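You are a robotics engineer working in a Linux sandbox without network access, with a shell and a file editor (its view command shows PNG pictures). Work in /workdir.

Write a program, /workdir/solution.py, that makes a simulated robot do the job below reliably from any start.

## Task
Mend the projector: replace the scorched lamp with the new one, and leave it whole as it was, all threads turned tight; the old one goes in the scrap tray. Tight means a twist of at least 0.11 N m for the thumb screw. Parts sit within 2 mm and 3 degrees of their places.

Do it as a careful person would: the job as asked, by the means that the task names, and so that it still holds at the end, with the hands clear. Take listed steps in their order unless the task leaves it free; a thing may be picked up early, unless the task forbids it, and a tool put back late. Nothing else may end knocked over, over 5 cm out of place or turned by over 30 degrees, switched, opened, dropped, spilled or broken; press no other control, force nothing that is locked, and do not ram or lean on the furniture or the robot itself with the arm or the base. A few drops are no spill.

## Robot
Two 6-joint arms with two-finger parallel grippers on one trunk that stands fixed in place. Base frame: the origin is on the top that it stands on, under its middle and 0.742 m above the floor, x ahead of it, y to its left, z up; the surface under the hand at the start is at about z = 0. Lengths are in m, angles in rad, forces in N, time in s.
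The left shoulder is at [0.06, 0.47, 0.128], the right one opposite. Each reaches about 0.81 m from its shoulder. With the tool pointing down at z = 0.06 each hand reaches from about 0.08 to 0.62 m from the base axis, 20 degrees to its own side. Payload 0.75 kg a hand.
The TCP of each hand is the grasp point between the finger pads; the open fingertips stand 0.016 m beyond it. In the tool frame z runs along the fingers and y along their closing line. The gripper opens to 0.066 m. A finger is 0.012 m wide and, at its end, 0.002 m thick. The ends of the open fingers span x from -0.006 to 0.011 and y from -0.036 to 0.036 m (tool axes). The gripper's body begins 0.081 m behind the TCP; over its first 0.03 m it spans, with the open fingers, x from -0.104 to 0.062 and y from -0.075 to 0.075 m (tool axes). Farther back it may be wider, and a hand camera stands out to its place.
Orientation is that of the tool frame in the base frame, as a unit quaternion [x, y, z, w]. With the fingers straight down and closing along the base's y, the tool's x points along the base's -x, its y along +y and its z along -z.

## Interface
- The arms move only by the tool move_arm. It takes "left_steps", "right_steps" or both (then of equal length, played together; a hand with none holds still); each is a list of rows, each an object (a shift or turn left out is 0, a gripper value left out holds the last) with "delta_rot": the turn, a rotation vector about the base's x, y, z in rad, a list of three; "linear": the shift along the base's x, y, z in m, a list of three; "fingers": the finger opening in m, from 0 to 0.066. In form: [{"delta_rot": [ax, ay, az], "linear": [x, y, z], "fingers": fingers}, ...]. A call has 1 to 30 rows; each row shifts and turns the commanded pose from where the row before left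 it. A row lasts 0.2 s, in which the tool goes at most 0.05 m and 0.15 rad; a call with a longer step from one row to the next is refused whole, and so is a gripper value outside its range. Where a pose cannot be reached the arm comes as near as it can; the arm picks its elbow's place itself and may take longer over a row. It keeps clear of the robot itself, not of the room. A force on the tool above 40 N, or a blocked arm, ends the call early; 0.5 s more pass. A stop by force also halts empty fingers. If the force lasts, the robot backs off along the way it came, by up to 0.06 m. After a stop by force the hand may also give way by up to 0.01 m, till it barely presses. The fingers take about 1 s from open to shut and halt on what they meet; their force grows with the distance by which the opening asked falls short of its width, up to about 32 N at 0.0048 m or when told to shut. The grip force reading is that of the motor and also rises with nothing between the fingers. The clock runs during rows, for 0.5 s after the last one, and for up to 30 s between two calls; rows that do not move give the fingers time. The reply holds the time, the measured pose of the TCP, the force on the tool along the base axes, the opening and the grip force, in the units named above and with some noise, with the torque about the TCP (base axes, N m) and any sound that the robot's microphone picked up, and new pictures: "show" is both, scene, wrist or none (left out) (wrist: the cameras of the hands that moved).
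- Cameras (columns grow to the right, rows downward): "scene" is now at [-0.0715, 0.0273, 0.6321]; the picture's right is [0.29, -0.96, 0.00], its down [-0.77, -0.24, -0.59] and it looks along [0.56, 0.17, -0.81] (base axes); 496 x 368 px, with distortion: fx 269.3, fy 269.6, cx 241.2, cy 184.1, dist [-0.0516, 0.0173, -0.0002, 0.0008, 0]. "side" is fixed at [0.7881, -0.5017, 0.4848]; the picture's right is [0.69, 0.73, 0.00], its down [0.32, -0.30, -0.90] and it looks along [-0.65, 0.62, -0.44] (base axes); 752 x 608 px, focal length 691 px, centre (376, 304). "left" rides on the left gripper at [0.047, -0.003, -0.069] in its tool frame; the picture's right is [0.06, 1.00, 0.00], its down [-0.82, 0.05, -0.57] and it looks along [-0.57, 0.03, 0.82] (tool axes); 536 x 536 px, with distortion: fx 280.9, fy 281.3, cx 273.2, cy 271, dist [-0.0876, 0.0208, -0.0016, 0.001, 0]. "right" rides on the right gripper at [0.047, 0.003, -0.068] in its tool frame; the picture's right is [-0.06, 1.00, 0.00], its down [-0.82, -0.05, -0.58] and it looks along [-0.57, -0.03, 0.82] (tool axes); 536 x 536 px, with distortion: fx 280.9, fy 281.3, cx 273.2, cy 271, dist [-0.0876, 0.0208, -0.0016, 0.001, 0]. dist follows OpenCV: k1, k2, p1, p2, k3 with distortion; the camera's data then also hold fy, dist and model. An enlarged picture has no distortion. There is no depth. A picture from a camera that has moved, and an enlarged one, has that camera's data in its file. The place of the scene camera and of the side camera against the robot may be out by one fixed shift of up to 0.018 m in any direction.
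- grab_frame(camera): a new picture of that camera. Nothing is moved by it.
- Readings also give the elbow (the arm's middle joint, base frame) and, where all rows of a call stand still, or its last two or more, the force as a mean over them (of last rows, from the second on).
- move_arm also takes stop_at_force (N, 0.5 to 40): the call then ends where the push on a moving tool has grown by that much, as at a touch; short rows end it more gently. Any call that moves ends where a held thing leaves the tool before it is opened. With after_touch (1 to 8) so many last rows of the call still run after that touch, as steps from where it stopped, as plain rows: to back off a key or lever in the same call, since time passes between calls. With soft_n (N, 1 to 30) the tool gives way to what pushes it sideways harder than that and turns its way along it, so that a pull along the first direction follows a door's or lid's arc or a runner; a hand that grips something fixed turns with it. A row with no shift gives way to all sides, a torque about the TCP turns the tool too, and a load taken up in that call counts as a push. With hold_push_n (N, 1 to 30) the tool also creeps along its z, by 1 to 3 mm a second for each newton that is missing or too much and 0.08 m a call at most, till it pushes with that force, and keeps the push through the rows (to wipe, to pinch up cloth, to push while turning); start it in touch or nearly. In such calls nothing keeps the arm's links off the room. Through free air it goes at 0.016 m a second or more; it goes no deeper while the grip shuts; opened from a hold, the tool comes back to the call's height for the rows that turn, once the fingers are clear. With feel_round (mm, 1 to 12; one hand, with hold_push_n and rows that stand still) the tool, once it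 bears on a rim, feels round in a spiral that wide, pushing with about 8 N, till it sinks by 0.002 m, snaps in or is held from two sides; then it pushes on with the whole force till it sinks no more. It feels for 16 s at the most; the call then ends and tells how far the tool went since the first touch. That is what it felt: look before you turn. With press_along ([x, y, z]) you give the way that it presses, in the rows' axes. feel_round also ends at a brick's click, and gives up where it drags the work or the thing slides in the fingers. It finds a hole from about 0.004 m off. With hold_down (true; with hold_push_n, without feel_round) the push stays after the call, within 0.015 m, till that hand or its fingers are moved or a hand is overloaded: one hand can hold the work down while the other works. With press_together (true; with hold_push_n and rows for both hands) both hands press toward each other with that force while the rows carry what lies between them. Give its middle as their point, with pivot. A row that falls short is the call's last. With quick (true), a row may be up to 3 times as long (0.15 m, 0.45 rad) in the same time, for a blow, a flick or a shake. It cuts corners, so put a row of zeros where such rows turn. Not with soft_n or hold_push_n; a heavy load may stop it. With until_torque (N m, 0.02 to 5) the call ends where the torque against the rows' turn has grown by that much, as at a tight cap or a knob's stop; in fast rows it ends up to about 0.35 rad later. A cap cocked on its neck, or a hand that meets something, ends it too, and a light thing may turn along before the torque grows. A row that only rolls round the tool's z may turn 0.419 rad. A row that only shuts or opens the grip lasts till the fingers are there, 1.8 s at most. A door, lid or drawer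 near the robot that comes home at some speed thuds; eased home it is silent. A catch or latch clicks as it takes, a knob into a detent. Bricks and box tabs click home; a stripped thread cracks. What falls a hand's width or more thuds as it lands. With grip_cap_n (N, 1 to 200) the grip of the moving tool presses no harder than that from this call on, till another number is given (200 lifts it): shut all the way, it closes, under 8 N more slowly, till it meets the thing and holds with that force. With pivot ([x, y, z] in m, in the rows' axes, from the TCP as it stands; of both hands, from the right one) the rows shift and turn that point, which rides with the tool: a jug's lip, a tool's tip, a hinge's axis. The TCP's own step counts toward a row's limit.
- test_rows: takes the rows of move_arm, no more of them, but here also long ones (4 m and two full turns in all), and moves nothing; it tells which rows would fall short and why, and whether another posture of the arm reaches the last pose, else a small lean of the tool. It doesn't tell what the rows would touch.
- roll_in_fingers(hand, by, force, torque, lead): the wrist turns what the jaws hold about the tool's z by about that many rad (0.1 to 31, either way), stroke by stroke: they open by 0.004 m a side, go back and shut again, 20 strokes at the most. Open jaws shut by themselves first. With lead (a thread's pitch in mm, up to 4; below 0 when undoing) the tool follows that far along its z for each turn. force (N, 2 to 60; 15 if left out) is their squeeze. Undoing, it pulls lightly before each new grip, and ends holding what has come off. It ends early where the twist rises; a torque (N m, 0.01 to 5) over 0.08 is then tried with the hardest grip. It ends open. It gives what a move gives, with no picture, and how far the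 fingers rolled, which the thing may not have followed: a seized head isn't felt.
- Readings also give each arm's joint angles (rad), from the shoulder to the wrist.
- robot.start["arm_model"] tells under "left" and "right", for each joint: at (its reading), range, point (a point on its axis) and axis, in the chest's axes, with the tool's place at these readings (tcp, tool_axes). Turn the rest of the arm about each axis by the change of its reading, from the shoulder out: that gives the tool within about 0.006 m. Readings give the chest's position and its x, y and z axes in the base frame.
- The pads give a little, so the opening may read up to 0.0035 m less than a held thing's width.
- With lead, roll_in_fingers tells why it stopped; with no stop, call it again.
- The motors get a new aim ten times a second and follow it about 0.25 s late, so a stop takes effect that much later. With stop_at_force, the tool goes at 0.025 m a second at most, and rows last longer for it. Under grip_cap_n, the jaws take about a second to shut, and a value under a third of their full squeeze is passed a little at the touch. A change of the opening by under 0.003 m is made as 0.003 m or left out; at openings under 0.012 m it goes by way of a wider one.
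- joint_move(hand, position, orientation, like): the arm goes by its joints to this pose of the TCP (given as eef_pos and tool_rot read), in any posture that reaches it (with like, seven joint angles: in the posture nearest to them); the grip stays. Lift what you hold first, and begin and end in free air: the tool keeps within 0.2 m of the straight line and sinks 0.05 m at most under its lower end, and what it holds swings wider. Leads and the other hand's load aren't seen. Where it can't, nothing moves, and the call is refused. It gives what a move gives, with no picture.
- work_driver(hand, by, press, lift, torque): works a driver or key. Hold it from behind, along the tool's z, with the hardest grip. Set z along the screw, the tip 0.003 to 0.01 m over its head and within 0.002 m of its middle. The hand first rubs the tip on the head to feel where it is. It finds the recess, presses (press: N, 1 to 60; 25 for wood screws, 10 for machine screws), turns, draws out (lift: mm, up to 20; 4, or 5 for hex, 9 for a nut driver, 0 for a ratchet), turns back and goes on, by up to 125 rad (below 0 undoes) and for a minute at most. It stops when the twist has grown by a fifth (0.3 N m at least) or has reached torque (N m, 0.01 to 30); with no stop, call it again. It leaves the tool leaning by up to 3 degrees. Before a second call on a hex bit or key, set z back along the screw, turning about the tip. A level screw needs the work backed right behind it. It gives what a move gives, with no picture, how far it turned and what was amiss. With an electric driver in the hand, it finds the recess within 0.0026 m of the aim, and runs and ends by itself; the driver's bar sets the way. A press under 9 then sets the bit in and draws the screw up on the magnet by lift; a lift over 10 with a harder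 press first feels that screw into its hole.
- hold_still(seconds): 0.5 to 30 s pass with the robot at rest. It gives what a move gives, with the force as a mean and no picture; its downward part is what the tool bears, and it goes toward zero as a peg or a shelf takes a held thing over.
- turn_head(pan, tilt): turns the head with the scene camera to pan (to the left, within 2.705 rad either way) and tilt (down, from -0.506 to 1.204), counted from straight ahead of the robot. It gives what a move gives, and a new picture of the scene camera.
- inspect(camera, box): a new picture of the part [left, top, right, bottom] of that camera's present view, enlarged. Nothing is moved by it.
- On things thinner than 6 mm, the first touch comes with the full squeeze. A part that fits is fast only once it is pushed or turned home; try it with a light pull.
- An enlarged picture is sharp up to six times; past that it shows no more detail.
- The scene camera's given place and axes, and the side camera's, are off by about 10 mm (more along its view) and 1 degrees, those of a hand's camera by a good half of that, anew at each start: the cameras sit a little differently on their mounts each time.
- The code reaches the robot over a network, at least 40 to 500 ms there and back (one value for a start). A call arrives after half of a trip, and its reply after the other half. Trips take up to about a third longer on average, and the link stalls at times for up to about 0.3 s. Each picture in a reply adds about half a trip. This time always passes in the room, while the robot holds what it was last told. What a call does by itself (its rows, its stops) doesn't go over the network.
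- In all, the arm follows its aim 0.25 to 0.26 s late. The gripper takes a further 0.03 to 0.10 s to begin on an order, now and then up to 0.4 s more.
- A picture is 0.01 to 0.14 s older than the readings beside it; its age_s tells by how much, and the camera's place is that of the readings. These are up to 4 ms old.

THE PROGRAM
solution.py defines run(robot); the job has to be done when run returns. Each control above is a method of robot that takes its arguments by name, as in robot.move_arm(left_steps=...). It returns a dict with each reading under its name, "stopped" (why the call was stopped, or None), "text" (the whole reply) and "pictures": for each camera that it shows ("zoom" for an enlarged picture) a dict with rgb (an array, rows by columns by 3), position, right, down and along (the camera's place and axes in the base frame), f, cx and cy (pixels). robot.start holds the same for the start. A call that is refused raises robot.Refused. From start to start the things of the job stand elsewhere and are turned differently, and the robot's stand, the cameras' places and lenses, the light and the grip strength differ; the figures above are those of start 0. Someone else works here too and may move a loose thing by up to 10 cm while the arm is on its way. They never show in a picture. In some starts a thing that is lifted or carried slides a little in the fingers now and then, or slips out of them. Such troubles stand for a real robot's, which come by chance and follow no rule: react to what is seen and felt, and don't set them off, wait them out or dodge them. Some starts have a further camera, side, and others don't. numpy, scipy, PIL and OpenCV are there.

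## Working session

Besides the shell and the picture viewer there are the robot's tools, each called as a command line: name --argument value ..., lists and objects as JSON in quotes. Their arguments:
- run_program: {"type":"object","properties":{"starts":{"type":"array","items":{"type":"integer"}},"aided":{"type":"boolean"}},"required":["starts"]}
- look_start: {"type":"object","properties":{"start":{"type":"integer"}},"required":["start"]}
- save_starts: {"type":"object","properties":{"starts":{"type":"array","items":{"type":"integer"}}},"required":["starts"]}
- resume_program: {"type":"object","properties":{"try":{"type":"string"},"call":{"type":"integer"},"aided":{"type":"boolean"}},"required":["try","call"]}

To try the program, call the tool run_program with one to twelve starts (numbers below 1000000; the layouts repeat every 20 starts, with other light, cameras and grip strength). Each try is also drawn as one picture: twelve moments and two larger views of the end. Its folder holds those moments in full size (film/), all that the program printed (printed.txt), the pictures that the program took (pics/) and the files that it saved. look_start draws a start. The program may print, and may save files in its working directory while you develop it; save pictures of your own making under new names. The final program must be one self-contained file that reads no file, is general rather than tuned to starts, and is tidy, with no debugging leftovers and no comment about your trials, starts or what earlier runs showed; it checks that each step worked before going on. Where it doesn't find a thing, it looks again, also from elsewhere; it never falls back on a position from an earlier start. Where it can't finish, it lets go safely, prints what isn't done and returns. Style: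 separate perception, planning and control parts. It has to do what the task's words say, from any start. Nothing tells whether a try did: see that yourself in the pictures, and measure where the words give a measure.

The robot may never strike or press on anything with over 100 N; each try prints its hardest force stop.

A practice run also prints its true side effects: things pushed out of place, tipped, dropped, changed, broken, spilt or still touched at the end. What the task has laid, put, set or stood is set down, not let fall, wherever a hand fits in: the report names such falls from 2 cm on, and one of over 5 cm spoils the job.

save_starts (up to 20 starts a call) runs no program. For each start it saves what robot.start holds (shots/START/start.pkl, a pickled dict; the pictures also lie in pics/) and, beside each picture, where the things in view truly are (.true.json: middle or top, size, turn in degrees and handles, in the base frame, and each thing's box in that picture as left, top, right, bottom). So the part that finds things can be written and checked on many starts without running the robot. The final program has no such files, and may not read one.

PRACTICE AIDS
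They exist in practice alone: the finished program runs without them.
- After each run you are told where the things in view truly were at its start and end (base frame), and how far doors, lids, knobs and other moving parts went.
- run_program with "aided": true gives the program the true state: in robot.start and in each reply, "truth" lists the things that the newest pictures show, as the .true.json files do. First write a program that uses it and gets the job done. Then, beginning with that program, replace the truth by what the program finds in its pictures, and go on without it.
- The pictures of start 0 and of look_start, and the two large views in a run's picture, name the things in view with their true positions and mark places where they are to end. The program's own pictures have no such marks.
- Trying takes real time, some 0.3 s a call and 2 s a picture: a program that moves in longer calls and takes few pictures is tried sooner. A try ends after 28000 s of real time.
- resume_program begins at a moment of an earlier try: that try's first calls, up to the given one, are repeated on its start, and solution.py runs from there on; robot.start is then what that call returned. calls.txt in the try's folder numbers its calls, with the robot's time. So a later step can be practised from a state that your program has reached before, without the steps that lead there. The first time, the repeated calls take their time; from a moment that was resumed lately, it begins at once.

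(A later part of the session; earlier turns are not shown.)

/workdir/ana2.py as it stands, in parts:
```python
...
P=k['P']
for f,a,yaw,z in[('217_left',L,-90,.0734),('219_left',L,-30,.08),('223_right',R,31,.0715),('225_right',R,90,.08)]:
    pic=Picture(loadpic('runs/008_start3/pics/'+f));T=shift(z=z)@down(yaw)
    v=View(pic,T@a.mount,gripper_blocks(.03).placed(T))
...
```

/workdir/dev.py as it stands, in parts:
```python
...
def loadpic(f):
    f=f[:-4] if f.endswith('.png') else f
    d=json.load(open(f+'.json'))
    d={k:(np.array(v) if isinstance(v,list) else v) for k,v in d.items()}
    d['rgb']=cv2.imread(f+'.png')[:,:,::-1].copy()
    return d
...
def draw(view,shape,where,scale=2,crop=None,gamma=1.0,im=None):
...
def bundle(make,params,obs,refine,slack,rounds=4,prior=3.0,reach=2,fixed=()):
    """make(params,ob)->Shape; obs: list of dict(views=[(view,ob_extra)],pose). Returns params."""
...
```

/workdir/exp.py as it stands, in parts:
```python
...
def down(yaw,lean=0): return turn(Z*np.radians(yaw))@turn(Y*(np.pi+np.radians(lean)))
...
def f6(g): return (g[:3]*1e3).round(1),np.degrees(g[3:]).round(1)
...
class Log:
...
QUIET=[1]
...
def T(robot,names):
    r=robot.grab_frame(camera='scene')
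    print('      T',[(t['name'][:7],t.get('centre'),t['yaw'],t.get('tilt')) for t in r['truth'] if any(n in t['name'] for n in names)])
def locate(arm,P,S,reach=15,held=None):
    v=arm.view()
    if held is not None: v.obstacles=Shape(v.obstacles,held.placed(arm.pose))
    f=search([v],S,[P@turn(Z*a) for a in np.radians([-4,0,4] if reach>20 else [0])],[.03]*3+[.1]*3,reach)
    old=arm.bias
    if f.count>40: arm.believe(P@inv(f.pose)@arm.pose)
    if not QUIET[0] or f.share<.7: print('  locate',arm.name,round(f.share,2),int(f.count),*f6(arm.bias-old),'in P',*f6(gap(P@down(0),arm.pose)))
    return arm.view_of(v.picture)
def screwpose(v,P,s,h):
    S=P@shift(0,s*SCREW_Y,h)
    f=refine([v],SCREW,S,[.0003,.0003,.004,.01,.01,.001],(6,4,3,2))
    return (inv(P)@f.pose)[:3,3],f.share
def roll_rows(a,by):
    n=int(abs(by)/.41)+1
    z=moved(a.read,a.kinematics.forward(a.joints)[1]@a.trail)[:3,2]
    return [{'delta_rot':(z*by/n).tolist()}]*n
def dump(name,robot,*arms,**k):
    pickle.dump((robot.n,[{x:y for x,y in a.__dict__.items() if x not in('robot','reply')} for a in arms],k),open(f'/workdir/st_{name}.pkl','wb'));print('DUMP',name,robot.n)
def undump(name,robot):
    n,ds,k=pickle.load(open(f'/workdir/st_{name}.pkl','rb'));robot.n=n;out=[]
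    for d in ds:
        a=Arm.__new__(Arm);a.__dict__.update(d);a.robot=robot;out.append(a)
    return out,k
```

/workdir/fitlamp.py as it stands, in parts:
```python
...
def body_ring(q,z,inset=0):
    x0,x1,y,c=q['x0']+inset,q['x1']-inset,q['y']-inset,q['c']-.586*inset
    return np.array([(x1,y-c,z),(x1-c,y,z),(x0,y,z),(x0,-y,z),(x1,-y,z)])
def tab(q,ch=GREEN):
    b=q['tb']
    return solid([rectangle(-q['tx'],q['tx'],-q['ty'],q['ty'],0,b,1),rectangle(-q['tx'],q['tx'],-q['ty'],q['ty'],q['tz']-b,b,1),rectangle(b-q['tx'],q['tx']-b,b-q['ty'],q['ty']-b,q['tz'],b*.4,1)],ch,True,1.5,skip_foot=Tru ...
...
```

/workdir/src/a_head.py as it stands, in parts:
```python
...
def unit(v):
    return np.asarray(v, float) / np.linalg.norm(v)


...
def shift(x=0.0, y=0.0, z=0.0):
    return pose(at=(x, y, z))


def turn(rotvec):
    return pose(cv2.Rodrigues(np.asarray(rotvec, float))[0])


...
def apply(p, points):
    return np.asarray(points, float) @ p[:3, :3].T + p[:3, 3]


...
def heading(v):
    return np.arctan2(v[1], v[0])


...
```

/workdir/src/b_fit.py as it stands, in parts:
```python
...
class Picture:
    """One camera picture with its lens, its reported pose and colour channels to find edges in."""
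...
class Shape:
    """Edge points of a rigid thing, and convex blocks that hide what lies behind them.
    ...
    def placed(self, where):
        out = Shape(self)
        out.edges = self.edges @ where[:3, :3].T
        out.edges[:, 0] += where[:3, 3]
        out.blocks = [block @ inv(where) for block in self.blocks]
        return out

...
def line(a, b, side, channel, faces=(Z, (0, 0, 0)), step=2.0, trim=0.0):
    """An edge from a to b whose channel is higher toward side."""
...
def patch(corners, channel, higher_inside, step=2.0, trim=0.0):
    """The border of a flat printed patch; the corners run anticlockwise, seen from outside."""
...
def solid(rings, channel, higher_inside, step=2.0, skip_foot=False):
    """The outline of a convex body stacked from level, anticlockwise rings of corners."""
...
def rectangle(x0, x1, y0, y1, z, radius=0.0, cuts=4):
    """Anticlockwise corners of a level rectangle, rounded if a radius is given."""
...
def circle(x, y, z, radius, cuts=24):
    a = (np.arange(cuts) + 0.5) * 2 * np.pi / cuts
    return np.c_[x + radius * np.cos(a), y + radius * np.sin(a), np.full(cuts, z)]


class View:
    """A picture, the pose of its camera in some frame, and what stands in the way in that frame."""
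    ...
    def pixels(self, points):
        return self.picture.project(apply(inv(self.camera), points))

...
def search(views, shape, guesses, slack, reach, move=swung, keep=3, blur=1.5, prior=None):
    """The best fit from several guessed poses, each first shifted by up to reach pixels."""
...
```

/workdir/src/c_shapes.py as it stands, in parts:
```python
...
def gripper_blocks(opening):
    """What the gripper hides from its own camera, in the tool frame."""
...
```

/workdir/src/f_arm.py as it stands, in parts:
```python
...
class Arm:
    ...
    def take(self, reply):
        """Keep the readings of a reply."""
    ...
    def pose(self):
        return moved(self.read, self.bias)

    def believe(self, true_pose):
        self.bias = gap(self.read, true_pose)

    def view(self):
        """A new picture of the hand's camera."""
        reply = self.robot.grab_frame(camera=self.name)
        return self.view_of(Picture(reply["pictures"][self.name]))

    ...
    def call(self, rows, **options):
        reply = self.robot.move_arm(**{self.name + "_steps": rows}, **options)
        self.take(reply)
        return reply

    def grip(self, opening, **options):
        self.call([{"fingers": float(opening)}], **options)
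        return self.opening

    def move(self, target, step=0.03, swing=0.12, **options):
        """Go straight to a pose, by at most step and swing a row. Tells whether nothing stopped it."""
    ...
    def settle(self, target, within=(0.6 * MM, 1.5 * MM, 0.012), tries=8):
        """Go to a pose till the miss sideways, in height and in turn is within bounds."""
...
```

resume_program --try "009_start3" --call 239 --aided true

```text
start 3: the program ran to its end; ended at 494 s after 104 calls; force stops 2, the hardest at 44 N; side effects: svc cover is still touched; picture: runs/010_start3/film.png
truly, at the start (base frame, m): lamp cover middle [0.221, -0.002, 0.115], turned -90.0 degrees; new lamp middle [0.271, 0.329, 0.03], turned 171.0 degrees; thumb screw middle [0.221, 0.054, 0.113], turned -90.0 degrees; thumb screw middle [0.221, -0.058, 0.113], turned -90.0 degrees; scrap tray top [0.24, -0.26, 0.004], turned -90.0 degrees; white projector middle [0.251, 0.05, 0.054], turned -90.0 degrees; scrap tray middle [0.24, -0.26, 0.014], turned -90.0 degrees; leaflet middle [0.513, 0.073, 0.133], turned -93.0 degrees
truly, at the end (base frame, m): lamp cover middle [0.237, 0.044, 0.121], turned -8.0 degrees; new lamp middle [0.271, 0.329, 0.03], turned 171.0 degrees; thumb screw middle [0.177, 0.052, 0.122], turned 89.0 degrees; thumb screw middle [0.291, 0.033, 0.122], turned 38.0 degrees; scorched lamp middle [0.22, -0.002, 0.065], turned -91.0 degrees; scrap tray top [0.24, -0.26, 0.004], turned -90.0 degrees; white projector middle [0.25, 0.049, 0.054], turned -90.0 degrees; scrap tray middle [0.24, -0.26, 0.014], turned -90.0 degrees; leaflet middle [0.513, 0.073, 0.133], turned -93.0 degrees; coiled network cable middle [0.61, -0.47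, 0.01], turned -50.0 degrees
, 0.004, 0.12], -41.0, 44)]
      T [('lamp co', [0.204, 0.068, 0.12], -123.0, 0), ('thumb s', [0.232, 0.11, 0.123], -41.0, 30), ('thumb s', [0.173, 0.016, 0.122], -56.0, 32)]
DUMP cov 286
[ 1.232  0.328  1.328 -0.049  1.515  2.859]
    302 move_arm {} {'stopped': 'stopped in row 2 (left hand): the force on the tool passed its limit at 40 N (the readings are from after the stop); the commanded pose is now the measured one', 't': 432.3, 'stops so far': '1, the hardest at 40 N', 'stopped in row 2 (left hand)': 'the force on the tool passed its limit at 40 N (the readings are from after the stop); the commanded pose is now the measured one'}
    306 move_arm {} {'stopped': 'stopped in row 2 (left hand): the force on the tool passed its limit at 44 N (the readings are from after the stop); the commanded pose is now the measured one', 't': 436.4, 'stops so far': '2, the hardest at 44 N', 'stopped in row 2 (left hand)': 'the force on the tool passed its limit at 44 N (the readings are from after the stop); the commanded pose is now the measured one'}
0 446.4 0.0 [0.15, 0.13, -0.01] [ 1.5 -2.2 31.8] [ 0.28 55.95 20.5 ] 0.15
1 469.0 0.0 [-0.08, 0.01, 0.12] [-4.1  3.6 23.8] [ 0.  56.  20.5] 0.0
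    332 move_arm {'until_torque': 0.12} {'stopped': 'stopped in row 3 (left hand): the torque grew by the amount asked; the commanded pose is now the measured one', 't': 485.2, 'stops so far': '2, the hardest at 44 N', 'stopped in row 3 (left hand)': 'the torque grew by the amount asked; the commanded pose is now the measured one'}
stopped after 0.935 [-0.02, -0.1, -0.01] t: 485.2
left_eef_pos: [0.204, 0.0379, 0.134]
left_tool_rot: [-0.304, 0.952, -0.022, 0.018]
left_wrist_force: [-1.2, 1.4, -0.6]
left_torque: [-0.02, -0.1, -0.01]
left_grip_width: 0.0202
left_grasp_force: 0.1
left_joint angles: [1.265, 0.326, 0.0, 1.445, -0.037, 1.326, 1.892]
left_elbow: [0.106, 0.32
    0.966 [-0.14, -0.13, 0.02] [ 0.4  2.5 -2.6] []
    1.003 [-0.1, -0.12, -0.01] [-0.7  2.5 -1.1] []
    1.043 [-0.18, -0.13, 0.02] [-2.3  6.1 -2.6] []
    1.083 [0.0, -0.02, 0.02] [ 0.7 -2.2  1.5] []
    1.122 [-0.04, -0.1, -0.02] [ 0.  -2.7  0.5] []
    1.169 [-0.05, -0.09, 0.0] [ 0.  -2.3  0.2] []
    1.206 [-0.03, -0.06, 0.01] [ 0.7 -2.2  0. ] []
    1.247 [-0.04, -0.13, 0.03] [ 0.5 -2.   1.6] []
      T [('thumb s', [0.181, 0.038, 0.122], 89.0, 34), ('thumb s', [0.295, 0.023, 0.122], 38.0, 34)]
      T [('thumb s', [0.177, 0.052, 0.122], 89.0, 32), ('thumb s', [0.291, 0.033, 0.122], 38.0, 33)]
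DUMP t1 343
```

```bash
cd /workdir && head -32 runs/010_start3/printed.txt | cut -c1-260
```

```text
  locate left 0.96 191 [ 0.9  4.1 -2.9] [ 0.3  0.1 -0.1] in P [ 1.8  3.5 76.2] [  0.8   1.7 -90.2]
0.7637889148810721 258.92444214468344 [ 0.6 -5.2  0.9] [-0.4 -0.8  2. ]
0.780985488661969 205.39918351809786 [-0.4  0.   0.2] [-0.1  0.1 -0.2]
0.9077191344443645 179.72838861998417 [-1.9  0.  -0.6] [-0.2  0.2 -0.2] [(array([ 0.3, 54.8, 20.8]), np.float64(0.95), 18), (array([ -0.1, -55.8,  21.5]), np.float64(0.61), 20)]
    250 move_arm {} {'stopped': 'stopped in row 7 (left hand): the held thing left the tool; the commanded pose is now the measured one', 't': 385.7, 'stopped in row 7 (left hand)': 'the held thing left the tool; the commanded pose is now the measured one'}
  locate left 0.85 137 [-0.3  0.1  0.5] [-0.1 -0.4  0.1] in P [-5.9 13.1 54.2] [  1.2   0.1 -93.8]
  locate left 0.88 128 [ 0.6 -0.2  0.3] [0.  0.3 0. ] in P [ 0.4 -0.8 37.2] [ -0.6   0.5 -90.1]
[ 0.4 -1.8 15.7] [-1.1  0.  -0.5] [(array([-1.9, 58.7, 20.2]), np.float64(0.19), 3), (array([  0., -56.,  21.]), np.float64(0.0), 0)]
  locate left 0.86 121 [ 0.  -0.1  0.1] [0.1 0.1 0.2] in P [ 0.1  0.6 33.2] [  0.    1.3 -89.4]
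[ 0.6 -1.6 13.7] [ 1.2 -2.   0.1] [(array([-0.6, 57.7, 20.7]), np.float64(0.18), 3), (array([  0., -56.,  21.]), np.float64(0.0), 0)]
  locate left 0.87 105 [-0.1  0.1 -0.1] [-0.1 -0.  -0.1] in P [-0.4 -0.5 30.7] [ -3.2   1.3 -89.5]
[  4.3 -12.2   2.4] [-1.7 -2.8  5.9] [ 0.4 -0.1  2.3] [(array([ 2.7, 57.2, 20.9]), np.float64(0.19), 4), (array([  0. , -53.8,  18.6]), np.float64(0.2), 1)]
      T [('lamp co', [0.203, 0.066, 0.12], -107.0, 0), ('thumb s', [0.218, 0.115, 0.122], -16.0, 31), ('thumb s', [0.186, 0.007, 0.122], -44.0, 32)]
  locate left 0.86 100 [-0.  -0.1  0.2] [0.1 0.1 0.1] in P [ 0.6  2.6 26. ] [ -2.8   1.7 -89.4]
[ 2.3 -9.5  0.2] [-0.9  0.7  4.2] [-0.5  1.8  0.2] [(array([ 0.3, 56.6, 21.1]), np.float64(0.2), 4), (array([  0. , -55.2,  20.1]), np.float64(0.25), 1)]
      T [('lamp co', [0.203, 0.066, 0.12], -107.0, 0), ('thumb s', [0.218, 0.115, 0.122], -16.0, 31), ('thumb s', [0.186, 0.007, 0.122], -44.0, 32)]
  locate left 0.84 95 [ 0.1  0.2 -0.1] [-0.2 -0.1 -0.2] in P [-0.4  3.3 24.9] [ -2.2   1.5 -89.5]
[ 0.3 -0.4  1.8] [-2.8  0.7  7.9] [-1.4 -3.5 -0.5] [(array([-1.3, 54.2, 22.7]), np.float64(0.12), 4), (array([  0. , -56. ,  22.7]), np.float64(0.0), 0)]
      T [('lamp co', [0.203, 0.066, 0.12], -107.0, 0), ('thumb s', [0.218, 0.115, 0.122], -16.0, 31), ('thumb s', [0.186, 0.007, 0.122], -44.0, 32)]
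  locate left 0.86 88 [ 0.1  0.2 -0.1] [-0.5 -0.  -0.2] in P [-0.2  3.2 21.4] [ -2.8   1.6 -89.8]
[-0.3 -0.7  3.4] [-1.4  1.1  0.5] [ 1.6  3.2 -1. ] [(array([ 0.5, 57.7, 26.1]), np.float64(0.17), 3), (array([ -0.3, -55.3,  24.8]), np.float64(0.33), 2)]
      T [('lamp co', [0.203, 0.065, 0.123], -107.0, 5), ('thumb s', [0.219, 0.113, 0.129], -16.0, 35), ('thumb s', [0.187, 0.006, 0.121], -42.0, 36)]
  locate left 0.87 84 [0.1 0.1 0.3] [ 0.  0. -0.] in P [ 0.5  2.  18.1] [ -2.6   1.4 -89.8]
[ 1.5 -3.4  7.4] [-0.3  0.2 -5.5] [-1.9 -1.  -1. ] [(array([ 0.8, 55.2, 30.3]), np.float64(0.11), 2), (array([ -0. , -55.7,  27.4]), np.float64(0.33), 2)]
      T [('lamp co', [0.205, 0.063, 0.127], -108.0, 13), ('thumb s', [0.224, 0.111, 0.136], -25.0, 44), ('thumb s', [0.188, 0.004, 0.12], -41.0, 44)]
      T [('lamp co', [0.204, 0.068, 0.12], -123.0, 0), ('thumb s', [0.232, 0.11, 0.123], -41.0, 30), ('thumb s', [0.173, 0.016, 0.122], -56.0, 32)]
DUMP cov 286
[ 1.232  0.328  1.328 -0.049  1.515  2.859]
    302 move_arm {} {'stopped': 'stopped in row 2 (left hand): the force on the tool passed its limit at 40 N (the readings are from after the stop); the commanded pose is now the measured one', 't': 432.3, 'stops so far': '1, the hardest at 40 N', 'stopped in
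    306 move_arm {} {'stopped': 'stopped in row 2 (left hand): the force on the tool passed its limit at 44 N (the readings are from after the stop); the commanded pose is now the measured one', 't': 436.4, 'stops so far': '2, the hardest at 44 N', 'stopped in
0 446.4 0.0 [0.15, 0.13, -0.01] [ 1.5 -2.2 31.8] [ 0.28 55.95 20.5 ] 0.15
1 469.0 0.0 [-0.08, 0.01, 0.12] [-4.1  3.6 23.8] [ 0.  56.  20.5] 0.0
```

```bash
cd /workdir
cat > solution.py <<'E'
import sys,time
sys.path.insert(0,'/workdir')
from exp import *
def run(robot):
    robot=Log(robot);QUIET[0]=1
    (L,R),k=undump('back',robot);P=k['P'];robot.n=250
    a=L;a.bias=np.zeros(6);a.take(robot.start);print(a.opening,a.reply['left_grasp_force'])
    G=shift(y=-.0025,z=.022)@down(-90)
    a.grip(.03);a.move(P@shift(z=.09)@down(-90));locate(a,P,PROJECTOR,40)
    K=shift(.203,.066,TOP+.003)@turn(Z*np.radians(-17))
    for z,reach in((.05,60),(.02,10)):
        a.move(K@shift(z=z)@G);v=a.view();f=search([v],COVER,[K@turn(Z*d) for d in(-.06,0,.06)],[.02]*3+[.1]*3,reach);print(f.share,f.count,*f6(gap(K,f.pose)))
        K=shift(*f.pose[:2,3],TOP+.003)@turn(Z*heading(f.pose[:3,0]));a.believe(K@inv(f.pose)@a.pose)
    a.settle(K@G);a.grip(0,grip_cap_n=30)
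    for z in(.004,.008,.015):
        a.move(K@shift(z=z)@G,step=.005);a.view();T(robot,('cover','screw'))
    print(robot.n)
    for j in range(2):
        a.call([{'linear':[0,0,.008]},{'linear':[0,0,-.008]}]*2);a.view();T(robot,('cover','screw'))
    for j in range(2):
        a.call([{'linear':[0,.015,0]},{'linear':[0,-.015,0]}]*2+[{'linear':[.015,0,0]},{'linear':[-.015,0,0]}]*2);a.view();T(robot,('cover','screw'))
    robot.inspect(camera='side',box=[300,150,600,400])
    dump('cov',robot,L,R,P=P)
E
```

```text
(no output)
```

resume_program --try "010_start3" --call 250 --aided true

```text
start 3: the program ran to its end; ended at 411 s after 32 calls; force stops 0; side effects: none; picture: runs/011_start3/film.png
truly, at the start (base frame, m): lamp cover middle [0.221, -0.002, 0.115], turned -90.0 degrees; new lamp middle [0.271, 0.329, 0.03], turned 171.0 degrees; thumb screw middle [0.221, 0.054, 0.113], turned -90.0 degrees; thumb screw middle [0.221, -0.058, 0.113], turned -90.0 degrees; scrap tray top [0.24, -0.26, 0.004], turned -90.0 degrees; white projector middle [0.251, 0.05, 0.054], turned -90.0 degrees; scrap tray middle [0.24, -0.26, 0.014], turned -90.0 degrees; leaflet middle [0.513, 0.073, 0.133], turned -93.0 degrees
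truly, at the end (base frame, m): lamp cover middle [0.22, -0.002, 0.115], turned -90.0 degrees; new lamp middle [0.271, 0.329, 0.03], turned 171.0 degrees; thumb screw middle [0.22, 0.054, 0.117], turned 0.0 degrees; thumb screw middle [0.22, -0.058, 0.117], turned -35.0 degrees; scorched lamp middle [0.22, -0.002, 0.065], turned -91.0 degrees; scrap tray top [0.24, -0.26, 0.004], turned -90.0 degrees; white projector middle [0.25, 0.049, 0.054], turned -90.0 degrees; scrap tray middle [0.24, -0.26, 0.014], turned -90.0 degrees; leaflet middle [0.513, 0.073, 0.133], turned -93.0 degrees; coiled network cable middle [0.61, -0.47, 0.01], turned -50.0 degrees
0.011 32.9
0.1149368534973533 36.32004570516364 [ 22.1 -30.5  23.1] [-8.7 -6.   9.2]
0.20260688220065803 52.06996872556911 [-1.8  1.1  3.3] [-0.4 -9.6  9.8]
      T [('lamp co', [0.22, -0.002, 0.115], -90.0, 0), ('thumb s', [0.22, 0.054, 0.117], 0.0, 0), ('thumb s', [0.22, -0.058, 0.117], -35.0, 0)]
      T [('lamp co', [0.22, -0.002, 0.115], -90.0, 0), ('thumb s', [0.22, 0.054, 0.117], 0.0, 0), ('thumb s', [0.22, -0.058, 0.117], -35.0, 0)]
      T [('lamp co', [0.22, -0.002, 0.115], -90.0, 0), ('thumb s', [0.22, 0.054, 0.117], 0.0, 0), ('thumb s', [0.22, -0.058, 0.117], -35.0, 0)]
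269
      T [('lamp co', [0.22, -0.002, 0.115], -90.0, 0), ('thumb s', [0.22, 0.054, 0.117], 0.0, 0), ('thumb s', [0.22, -0.058, 0.117], -35.0, 0)]
      T [('lamp co', [0.22, -0.002, 0.115], -90.0, 0), ('thumb s', [0.22, 0.054, 0.117], 0.0, 0), ('thumb s', [0.22, -0.058, 0.117], -35.0, 0)]
      T [('lamp co', [0.22, -0.002, 0.115], -90.0, 0), ('thumb s', [0.22, 0.054, 0.117], 0.0, 0), ('thumb s', [0.22, -0.058, 0.117], -35.0, 0)]
      T [('lamp co', [0.22, -0.002, 0.115], -90.0, 0), ('thumb s', [0.22, 0.054, 0.117], 0.0, 0), ('thumb s', [0.22, -0.058, 0.117], -35.0, 0)]
DUMP cov 282
```

```bash
cd /workdir
cat > solution.py <<'E'
import sys,time
sys.path.insert(0,'/workdir')
from exp import *
def run(robot):
    robot=Log(robot);QUIET[0]=1
    (L,R),k=undump('open',robot);P=k['P']
    a=L;a.take(robot.start);R.take(robot.start)
    R.move(shift(.3,-.3,.25)@down(0))
    G=shift(y=-.0025,z=.022)@down(-90)
    K=shift(.131,.271,.003)
    a.move(K@shift(z=.2)@G)
    for z,reach in((.05,60),(.02,10)):
        a.move(K@shift(z=z)@G);v=a.view();f=search([v],COVER,[K@turn(Z*d) for d in(-.06,0,.06)],[.02]*3+[.1]*3,reach);print(f.share,f.count,*f6(gap(K,f.pose)))
        K=shift(*f.pose[:2,3],.003)@turn(Z*heading(f.pose[:3,0]));a.believe(K@inv(f.pose)@a.pose)
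    a.settle(K@G);a.grip(0,grip_cap_n=30);T(robot,('cover','screw'))
    for z in(.004,.008,.015):
        a.move(K@shift(z=z)@G,step=.005);a.view();T(robot,('cover','screw'))
    print(robot.n)
    for j in range(2):
        a.call([{'linear':[0,0,.008]},{'linear':[0,0,-.008]}]*2);a.view();T(robot,('cover','screw'))
    for j in range(2):
        a.call([{'linear':[0,.015,0]},{'linear':[0,-.015,0]}]*2+[{'linear':[.015,0,0]},{'linear':[-.015,0,0]}]*2);a.view();T(robot,('cover','screw'))
    dump('cov',robot,L,R,P=P)
E
```

```text
(no output)
```

resume_program --try "008_start3" --call 192 --aided true

```text
start 3: the program ran to its end; ended at 346 s after 37 calls; force stops 0; side effects: svc cover is still touched; picture: runs/012_start3/film.png
truly, at the start (base frame, m): lamp cover middle [0.221, -0.002, 0.115], turned -90.0 degrees; new lamp middle [0.271, 0.329, 0.03], turned 171.0 degrees; thumb screw middle [0.221, 0.054, 0.113], turned -90.0 degrees; thumb screw middle [0.221, -0.058, 0.113], turned -90.0 degrees; scrap tray top [0.24, -0.26, 0.004], turned -90.0 degrees; white projector middle [0.251, 0.05, 0.054], turned -90.0 degrees; scrap tray middle [0.24, -0.26, 0.014], turned -90.0 degrees; leaflet middle [0.513, 0.073, 0.133], turned -93.0 degrees
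truly, at the end (base frame, m): lamp cover middle [0.133, 0.269, 0.027], turned -89.0 degrees; new lamp middle [0.271, 0.329, 0.03], turned 171.0 degrees; thumb screw middle [0.132, 0.329, 0.03], turned 2.0 degrees; thumb screw middle [0.136, 0.217, 0.029], turned -30.0 degrees; scorched lamp middle [0.22, -0.002, 0.065], turned -90.0 degrees; scrap tray top [0.24, -0.26, 0.004], turned -90.0 degrees; white projector middle [0.25, 0.049, 0.054], turned -90.0 degrees; scrap tray middle [0.24, -0.26, 0.014], turned -90.0 degrees; leaflet middle [0.513, 0.073, 0.133], turned -93.0 degrees; coiled network cable middle [0.61, -0.47, 0.01], turned -50.0 degrees
0.5965153891505348 198.04310919797754 [ 2.  -0.2 -0. ] [-2.8  1.5  0.7]
0.5527234155509121 154.7625563542554 [-1.3 -0.3 -1.3] [ 2.4 -2.2 -0.3]
      T [('lamp co', [0.132, 0.271, 0.012], -89.0, 0), ('thumb s', [0.131, 0.332, 0.014], 1.0, 31), ('thumb s', [0.134, 0.22, 0.014], -30.0, 32)]
      T [('lamp co', [0.133, 0.273, 0.014], -89.0, 1), ('thumb s', [0.131, 0.333, 0.017], 1.0, 30), ('thumb s', [0.135, 0.221, 0.015], -31.0, 32)]
      T [('lamp co', [0.132, 0.273, 0.017], -89.0, 1), ('thumb s', [0.131, 0.334, 0.02], 2.0, 30), ('thumb s', [0.135, 0.222, 0.019], -30.0, 32)]
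      T [('lamp co', [0.132, 0.273, 0.025], -89.0, 1), ('thumb s', [0.131, 0.333, 0.027], 2.0, 30), ('thumb s', [0.135, 0.221, 0.026], -30.0, 32)]
217
      T [('lamp co', [0.132, 0.269, 0.029], -89.0, 0), ('thumb s', [0.131, 0.33, 0.031], 2.0, 31), ('thumb s', [0.135, 0.218, 0.031], -30.0, 32)]
      T [('lamp co', [0.132, 0.269, 0.03], -89.0, 0), ('thumb s', [0.131, 0.33, 0.033], 2.0, 31), ('thumb s', [0.135, 0.218, 0.032], -30.0, 32)]
      T [('lamp co', [0.135, 0.268, 0.028], -89.0, 0), ('thumb s', [0.134, 0.329, 0.03], 2.0, 30), ('thumb s', [0.138, 0.217, 0.03], -30.0, 32)]
      T [('lamp co', [0.133, 0.269, 0.027], -89.0, 0), ('thumb s', [0.132, 0.329, 0.03], 2.0, 30), ('thumb s', [0.136, 0.217, 0.029], -30.0, 32)]
DUMP cov 229
```

```bash
cd /workdir && P=runs/012_start3/pics; python3 - <<'E'
import cv2,glob,numpy as np
fs=sorted(glob.glob('/workdir/runs/012_start3/pics/*left.png'))
ims=[]
for f in [fs[0],fs[1],fs[-1]]:
    im=cv2.imread(f)[0:420,110:440];im=(255*(im/255)**.55).astype('u1');ims.append(cv2.resize(im,None,fx=1.6,fy=1.6,interpolation=cv2.INTER_CUBIC))
cv2.imwrite('/workdir/v/a.png',np.hstack(ims))
E
```

```text
(no output)
```

View /workdir/v/a.png

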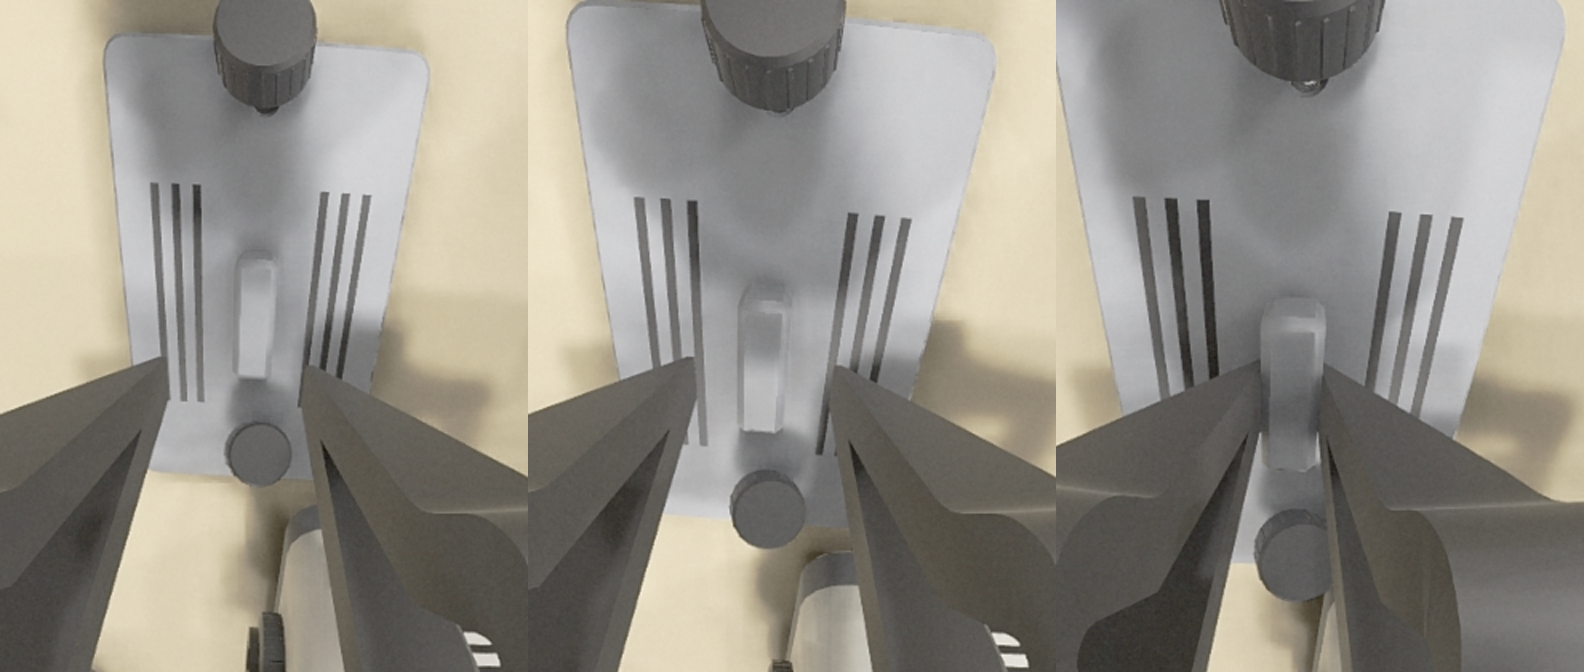

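```bash
cd /workdir
cat > solution.py <<'E'
import sys,time
sys.path.insert(0,'/workdir')
from exp import *
def run(robot):
    robot=Log(robot);QUIET[0]=1
    (L,R),k=undump('back',robot);P=k['P'];robot.n=282
    a=L;a.bias=np.zeros(6);a.take(robot.start)
    a.grip(.034);a.move(shift(z=.04)@a.pose)
    S=P@shift(0,a.side*SCREW_Y,0)
    a.move(S@shift(z=.08)@down(-a.side*60));locate(a,P,PROJECTOR,40)
    a.move(S@shift(z=.05)@down(-a.side*60));locate(a,P,PROJECTOR)
    sg=-a.side
    a.call(roll_rows(a,(-2.85-sg*a.joints[5])));print(a.joints)
    yaw=np.degrees(heading(a.pose[:3,1]))-90
    h=.0257
    locate(a,P,PROJECTOR,30);a.settle(S@shift(z=.04)@down(yaw));locate(a,P,PROJECTOR)
    for k in range(12):
        a.settle(S@shift(z=h+.002)@down(yaw),(.001,.0015,.02));q0=a.joints[5];n=robot.n
        a.grip(0,grip_cap_n=15)
        rows=[dict(r,linear=[0,0,-.002/14]) for r in roll_rows(a,5.7)]
        r=a.call(rows,until_torque=.12);tq=a.reply[a.name+'_torque'];w=a.opening;g=gap(S@down(yaw),a.pose);went=abs(a.joints[5]-q0)
        if r['stopped']:
            print(n,'stopped after',went,tq,f6(g))
            for j in range(12):
                r=a.call(roll_rows(a,.04));print('   ',round(abs(a.joints[5]-q0),3),r['left_torque'],a.force,[v for k,v in r.items() if 'sound' in k or 'hear' in k])
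                if abs(r['left_torque'][2])>.3: break
            T(robot,('screw',));a.grip(.034);T(robot,('screw',))
            v=locate(a,P,PROJECTOR);print(screwpose(v,P,a.side,.021))
            break
        a.call([{'fingers':0.034}]+roll_rows(a,-5.7))
        v=locate(a,P,PROJECTOR);p,sh=screwpose(v,P,a.side,h);rise=p[2]-h;h=p[2]
        print(k,a.reply['t'],w,tq,f6(g)[0],(p*1e3).round(2),round(sh,2))
    dump('t1',robot,L,R,P=P)
E
```

```text
(no output)
```

resume_program --try "011_start3" --call 282 --aided true

```text
start 3: the program ran to its end; ended at 517 s after 72 calls; force stops 0; side effects: none; picture: runs/013_start3/film.png
truly, at the start (base frame, m): lamp cover middle [0.221, -0.002, 0.115], turned -90.0 degrees; new lamp middle [0.271, 0.329, 0.03], turned 171.0 degrees; thumb screw middle [0.221, 0.054, 0.113], turned -90.0 degrees; thumb screw middle [0.221, -0.058, 0.113], turned -90.0 degrees; scrap tray top [0.24, -0.26, 0.004], turned -90.0 degrees; white projector middle [0.251, 0.05, 0.054], turned -90.0 degrees; scrap tray middle [0.24, -0.26, 0.014], turned -90.0 degrees; leaflet middle [0.513, 0.073, 0.133], turned -93.0 degrees
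truly, at the end (base frame, m): lamp cover middle [0.221, -0.001, 0.115], turned -90.0 degrees; new lamp middle [0.271, 0.329, 0.03], turned 171.0 degrees; thumb screw middle [0.22, 0.054, 0.113], turned -13.0 degrees; thumb screw middle [0.22, -0.058, 0.117], turned -36.0 degrees; scorched lamp middle [0.22, -0.002, 0.065], turned -91.0 degrees; scrap tray top [0.24, -0.26, 0.004], turned -90.0 degrees; white projector middle [0.25, 0.05, 0.054], turned -90.0 degrees; scrap tray middle [0.24, -0.26, 0.014], turned -90.0 degrees; leaflet middle [0.513, 0.073, 0.133], turned -93.0 degrees; coiled network cable middle [0.61, -0.47, 0.01], turned -50.0 degrees
[ 1.215  0.342  1.347 -0.016  1.492  2.84 ]
0 435.3 0.0205 [0.16, -0.02, 0.02] [ 0.8 -1.1 26.1] [ 0.2  55.98 24.93] 0.97
1 447.6 0.0207 [0.27, -0.07, 0.0] [-0.  -0.3 26.7] [ 0.24 55.98 24.2 ] 0.97
2 462.6 0.0207 [0.26, -0.13, 0.01] [ 1.1 -1.1 25.5] [ 0.23 55.99 23.44] 1.0
3 474.1 0.0205 [0.26, -0.07, -0.01] [ 1.1 -1.7 25.3] [ 0.23 56.02 22.71] 0.97
4 486.5 0.0205 [0.26, 0.02, -0.05] [ 0.3 -0.4 25.1] [ 0.19 56.01 21.9 ] 0.97
5 497.9 0.0207 [0.26, -0.01, -0.01] [ 0.1 -0.5 23.8] [ 0.24 56.01 21.23] 1.0
    338 move_arm {'until_torque': 0.12} {'stopped': 'stopped in row 11 (left hand): the torque grew by the amount asked; the commanded pose is now the measured one', 't': 504.6, 'stopped in row 11 (left hand)': 'the torque grew by the amount asked; the commanded pose is now the measured one'}
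336 stopped after 3.648 [-0.18, -0.18, -0.1] (array([ 0.7, -0.2, 24.1]), array([  1.7,  -2.8, 150.5]))
    3.66 [-0.09, -0.16, 0.11] [-2.1  2.4  0.8] []
    3.705 [0.22, -0.1, 0.11] [ 1.7 -4.2  4.9] []
    3.737 [-0.16, -0.21, 0.11] [-2.   2.9  0.8] []
    3.775 [-0.12, -0.18, 0.1] [-0.7  2.2 -0.9] []
    3.819 [-0.17, -0.29, 0.13] [-1.3  4.4  0.2] []
    3.857 [-0.18, -0.21, 0.14] [-2.   3.1 -0.7] []
    3.894 [-0.21, -0.16, 0.2] [-0.8  2.5  0. ] []
    3.936 [-0.17, -0.12, 0.21] [-1.4  2.5  0. ] []
    3.974 [-0.21, -0.17, 0.23] [-0.6  2.9 -0.6] []
    4.021 [-0.19, -0.08, 0.2] [-1.4  2.3 -1. ] []
    4.059 [-0.14, -0.2, 0.18] [-1.5  3.5 -0.1] []
    4.101 [-0.13, -0.11, 0.14] [-0.5  1.9 -0.3] []
      T [('thumb s', [0.22, 0.054, 0.113], -13.0, 0), ('thumb s', [0.22, -0.058, 0.117], -36.0, 0)]
      T [('thumb s', [0.22, 0.054, 0.113], -13.0, 0), ('thumb s', [0.22, -0.058, 0.117], -36.0, 0)]
(array([0.0001, 0.0559, 0.0207]), np.float64(0.8608565506694106))
DUMP t1 354
```

```bash
cd /workdir
cat > solution.py <<'E'
import sys,time
sys.path.insert(0,'/workdir')
from exp import *
def run(robot):
    robot=Log(robot);QUIET[0]=1
    (L,R),k=undump('t1',robot);P=k['P']
    a=L;a.take(robot.start)
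    a.call(roll_rows(a,-2));locate(a,P,PROJECTOR,20)
    S=P@shift(0,a.side*SCREW_Y,0);yaw=np.degrees(heading(a.pose[:3,1]))-90
    a.settle(S@shift(z=.023)@down(yaw),(.0006,.0015,.02));q0=a.joints[5]
    a.grip(0,grip_cap_n=200)
    for j in range(26):
        r=a.call(roll_rows(a,.05));t=robot.grab_frame(camera='scene')['truth']
        print('   ',round(abs(a.joints[5]-q0),3),round(-np.array(r['left_torque'])@a.read[:3,2],3),r['left_grasp_force'],[v for k,v in r.items() if 'sound' in k or 'hear' in k],[x['yaw'] for x in t if 'screw' in x['name'] and x['centre'][1]>0])
E
```

```text
(no output)
```

resume_program --try "013_start3" --call 354 --aided true

```text
start 3: the program ran to its end; ended at 553 s after 59 calls; force stops 0; side effects: svc screw0 is still touched; picture: runs/014_start3/film.png
truly, at the start (base frame, m): lamp cover middle [0.221, -0.002, 0.115], turned -90.0 degrees; new lamp middle [0.271, 0.329, 0.03], turned 171.0 degrees; thumb screw middle [0.221, 0.054, 0.113], turned -90.0 degrees; thumb screw middle [0.221, -0.058, 0.113], turned -90.0 degrees; scrap tray top [0.24, -0.26, 0.004], turned -90.0 degrees; white projector middle [0.251, 0.05, 0.054], turned -90.0 degrees; scrap tray middle [0.24, -0.26, 0.014], turned -90.0 degrees; leaflet middle [0.513, 0.073, 0.133], turned -93.0 degrees
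truly, at the end (base frame, m): lamp cover middle [0.221, -0.001, 0.115], turned -90.0 degrees; new lamp middle [0.271, 0.329, 0.03], turned 171.0 degrees; thumb screw middle [0.22, 0.054, 0.113], turned -36.0 degrees; thumb screw middle [0.22, -0.058, 0.117], turned -36.0 degrees; scrap tray top [0.24, -0.26, 0.004], turned -90.0 degrees; white projector middle [0.25, 0.05, 0.054], turned -90.0 degrees; scrap tray middle [0.24, -0.26, 0.014], turned -90.0 degrees; leaflet middle [0.513, 0.073, 0.133], turned -93.0 degrees; coiled network cable middle [0.61, -0.47, 0.01], turned -50.0 degrees
    0.018 0.199 33.2 [] [-14.0]
    0.072 0.19 33.2 [] [-15.0]
    0.128 0.14 32.9 [] [-15.0]
    0.182 0.12 33.3 [] [-15.0]
    0.231 0.099 33.0 [] [-15.0]
    0.273 0.15 33.0 [] [-16.0]
    0.318 0.239 32.5 [] [-17.0]
    0.363 0.239 33.0 [] [-19.0]
    0.414 0.289 32.8 [] [-21.0]
    0.459 0.279 32.6 [] [-23.0]
    0.512 0.388 33.7 [] [-25.0]
    0.559 0.339 32.7 [] [-27.0]
    0.604 0.368 33.3 [] [-29.0]
    0.658 0.368 32.9 [] [-31.0]
    0.707 0.288 32.7 [] [-32.0]
    0.765 0.309 32.7 [] [-32.0]
    0.821 0.268 32.8 [] [-33.0]
    0.875 0.207 32.3 [] [-33.0]
    0.936 0.153 33.2 [] [-34.0]
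    0.986 0.106 32.5 [] [-34.0]
    1.039 0.097 33.0 [] [-34.0]
    1.088 0.087 33.3 [] [-34.0]
    1.131 0.216 33.3 [] [-34.0]
    1.173 0.287 33.4 [] [-34.0]
    1.213 0.309 33.6 [] [-35.0]
    1.257 0.395 33.2 [] [-36.0]
```

```bash
cd /workdir
cat > fitbay.py <<'E'
from exp import *
from fitlamp import body_ring,tab
(L,R),k=undump('open',type('r',(),{})())
def bay(q):
    ring=rectangle(-q['bx'],q['bx'],-q['by'],q['by'],0);parts=[]
    for a,b in zip(ring,np.roll(ring,-1,0)):
        n=unit(np.cross(Z,b-a))
        parts+=[line(a,b,Z-n,BLUE,(Z,n),2,4),line(a-q['bd']*Z,b-q['bd']*Z,Z-n,BLUE,(-Z,n),2,4)]
    return Shape(*parts,*[patch(circle(0,s*q['iy'],q['iz'],q['ir'],12),BLUE,False) for s in(-1,1)])
def top(q):
    return Shape(patch(rectangle(q['ax0'],q['ax1'],q['ay0'],q['ay1'],.1),LIGHT,True,2,.5),patch(rectangle(q['gx0'],q['gx1'],q['gy0'],q['gy1'],.1),BLUE,True,2,.5),
      patch([(q['yx'],q['yy']-q['y1'],.3),(q['yx'],q['yy']-q['y0'],.3),(q['yx']-q['y0'],q['yy'],.3),(q['yx']-q['y1'],q['yy'],.3)],YELLOW,True,1.5,.3))
def lamp(q): return Shape(solid([body_ring(q,q['z0'],q['i']),body_ring(q,q['z1']),body_ring(q,0)],LIGHT,False),tab(q,RED),top(q))
def whole(q,e):
    if e=='held': return lamp(q)
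    return Shape(PROJECTOR,bay(q),Shape(top(q),tab(q,RED)).placed(shift(z=q['h']*1e-3)))
q=dict(bx=30.2,by=40,bd=3.5,iy=56,iz=.1,ir=5,h=-25,ax0=-27,ax1=-10,ay0=-29,ay1=29,gx0=10,gx1=26,gy0=-34,gy1=10,yx=29,yy=39,y0=14,y1=22,x0=-29,x1=29,y=39,c=13.6,z0=-55.4,z1=-52.6,i=2.6,tx=5.8,ty=20.8,tz=21.4,tb=1.85)
obs=[]
for f,a,yaw,z in[('217_left',L,-90,.0734),('219_left',L,-30,.08),('223_right',R,31,.0715),('225_right',R,90,.08)]:
    pic=Picture(loadpic('runs/008_start3/pics/'+f));T=shift(z=z)@down(yaw)
    v=View(pic,T@a.mount,gripper_blocks(.03).placed(T))
    obs.append(dict(pose=search([v],PROJECTOR,[np.eye(4)],[.03]*3+[.1]*3,20).pose,views=[(v,'in')]))
G=shift(y=.0025,z=.0195)@turn(X*np.radians(10))@down(90)
for f in('228_right','231_right','241_right'):
    pic=Picture(loadpic('runs/009_start3/pics/'+f));v=View(pic,G@R.mount,gripper_blocks(.0114).placed(G))
    fit=search([v],lamp(q),[np.eye(4)],[.002]*3+[.02]*3,5);print(fit.share,f6(gap(np.eye(4),fit.pose)))
    obs.append(dict(pose=fit.pose,views=[(v,'held')],slack=[.001]*3+[.01]*3))
for reach in(8,6,4,3,2):
    q=bundle(whole,q,obs,refine,[.01]*3+[.05]*3,3,3,reach,fixed=('y','z0','z1','i','c','tb'))
ims=[]
for o in [obs[i] for i in(0,1,2,3,5,6)]:
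    v,e=o['views'][0];c=v.pixels(apply(o['pose'],[0,0,-.01])).astype(int);print(f6(gap(np.eye(4),o['pose'])))
    x0,y0=max(c[0]-130,0),max(c[1]-150,0)
    ims.append(draw(v,whole(q,e),o['pose'],2,(x0,y0,x0+260,y0+260),.6)[:520,:520])
cv2.imwrite('v/a.png',np.vstack([np.hstack(ims[:3]),np.hstack(ims[3:])]))
E
python3 fitbay.py | tail -8
```

```text
rms 0.296 bx=30.72(0.04) by=40.04(0.06) bd=3.50(1.50) iy=55.87(0.06) iz=0.06(0.18) ir=5.02(0.03) h=-25.00(1.50) ax0=-27.53(0.06) ax1=-10.43(0.04) ay0=-28.57(0.06) ay1=29.00(1.50) gx0=11.01(0.05) gx1=27.08(0.07) gy0=-33.54(0.05) gy1=10.00(1.50) yx=28.80(1.07) yy=39.97(0.29) y0=14.00(1.50) y1=22.20(1.07) x0=-29.84(0.07) x1=29.81(0.07) tx=5.96(0.02) ty=20.78(0.17) tz=21.35(0.20)
rms 0.243 bx=30.74(0.04) by=40.05(0.06) bd=3.50(1.50) iy=55.90(0.07) iz=-0.02(0.19) ir=5.02(0.03) h=-25.00(1.50) ax0=-27.61(0.07) ax1=-10.45(0.05) ay0=-28.53(0.06) ay1=29.00(1.50) gx0=11.02(0.05) gx1=27.12(0.07) gy0=-33.52(0.05) gy1=10.00(1.50) yx=28.81(1.08) yy=40.09(0.31) y0=14.00(1.50) y1=22.19(1.08) x0=-29.93(0.07) x1=29.86(0.08) tx=5.96(0.02) ty=20.75(0.18) tz=21.53(0.21)
(array([-0.2,  1.3,  0. ]), array([-0.2, -0.7, -0.1]))
(array([-1.6, -0.8,  0.4]), array([-0.9,  1.1,  0.6]))
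(array([-0.4,  2.5, -0.1]), array([ 1. ,  0.8, -0.1]))
(array([ 1.2,  1.3, -0.6]), array([-0.3, -1.6,  0.1]))
(array([ 0. , -0.2, -1.5]), array([ 0.9, -0. , -0.2]))
(array([ 0. , -0.2, -1.6]), array([ 0.5,  0.1, -0.1]))
```

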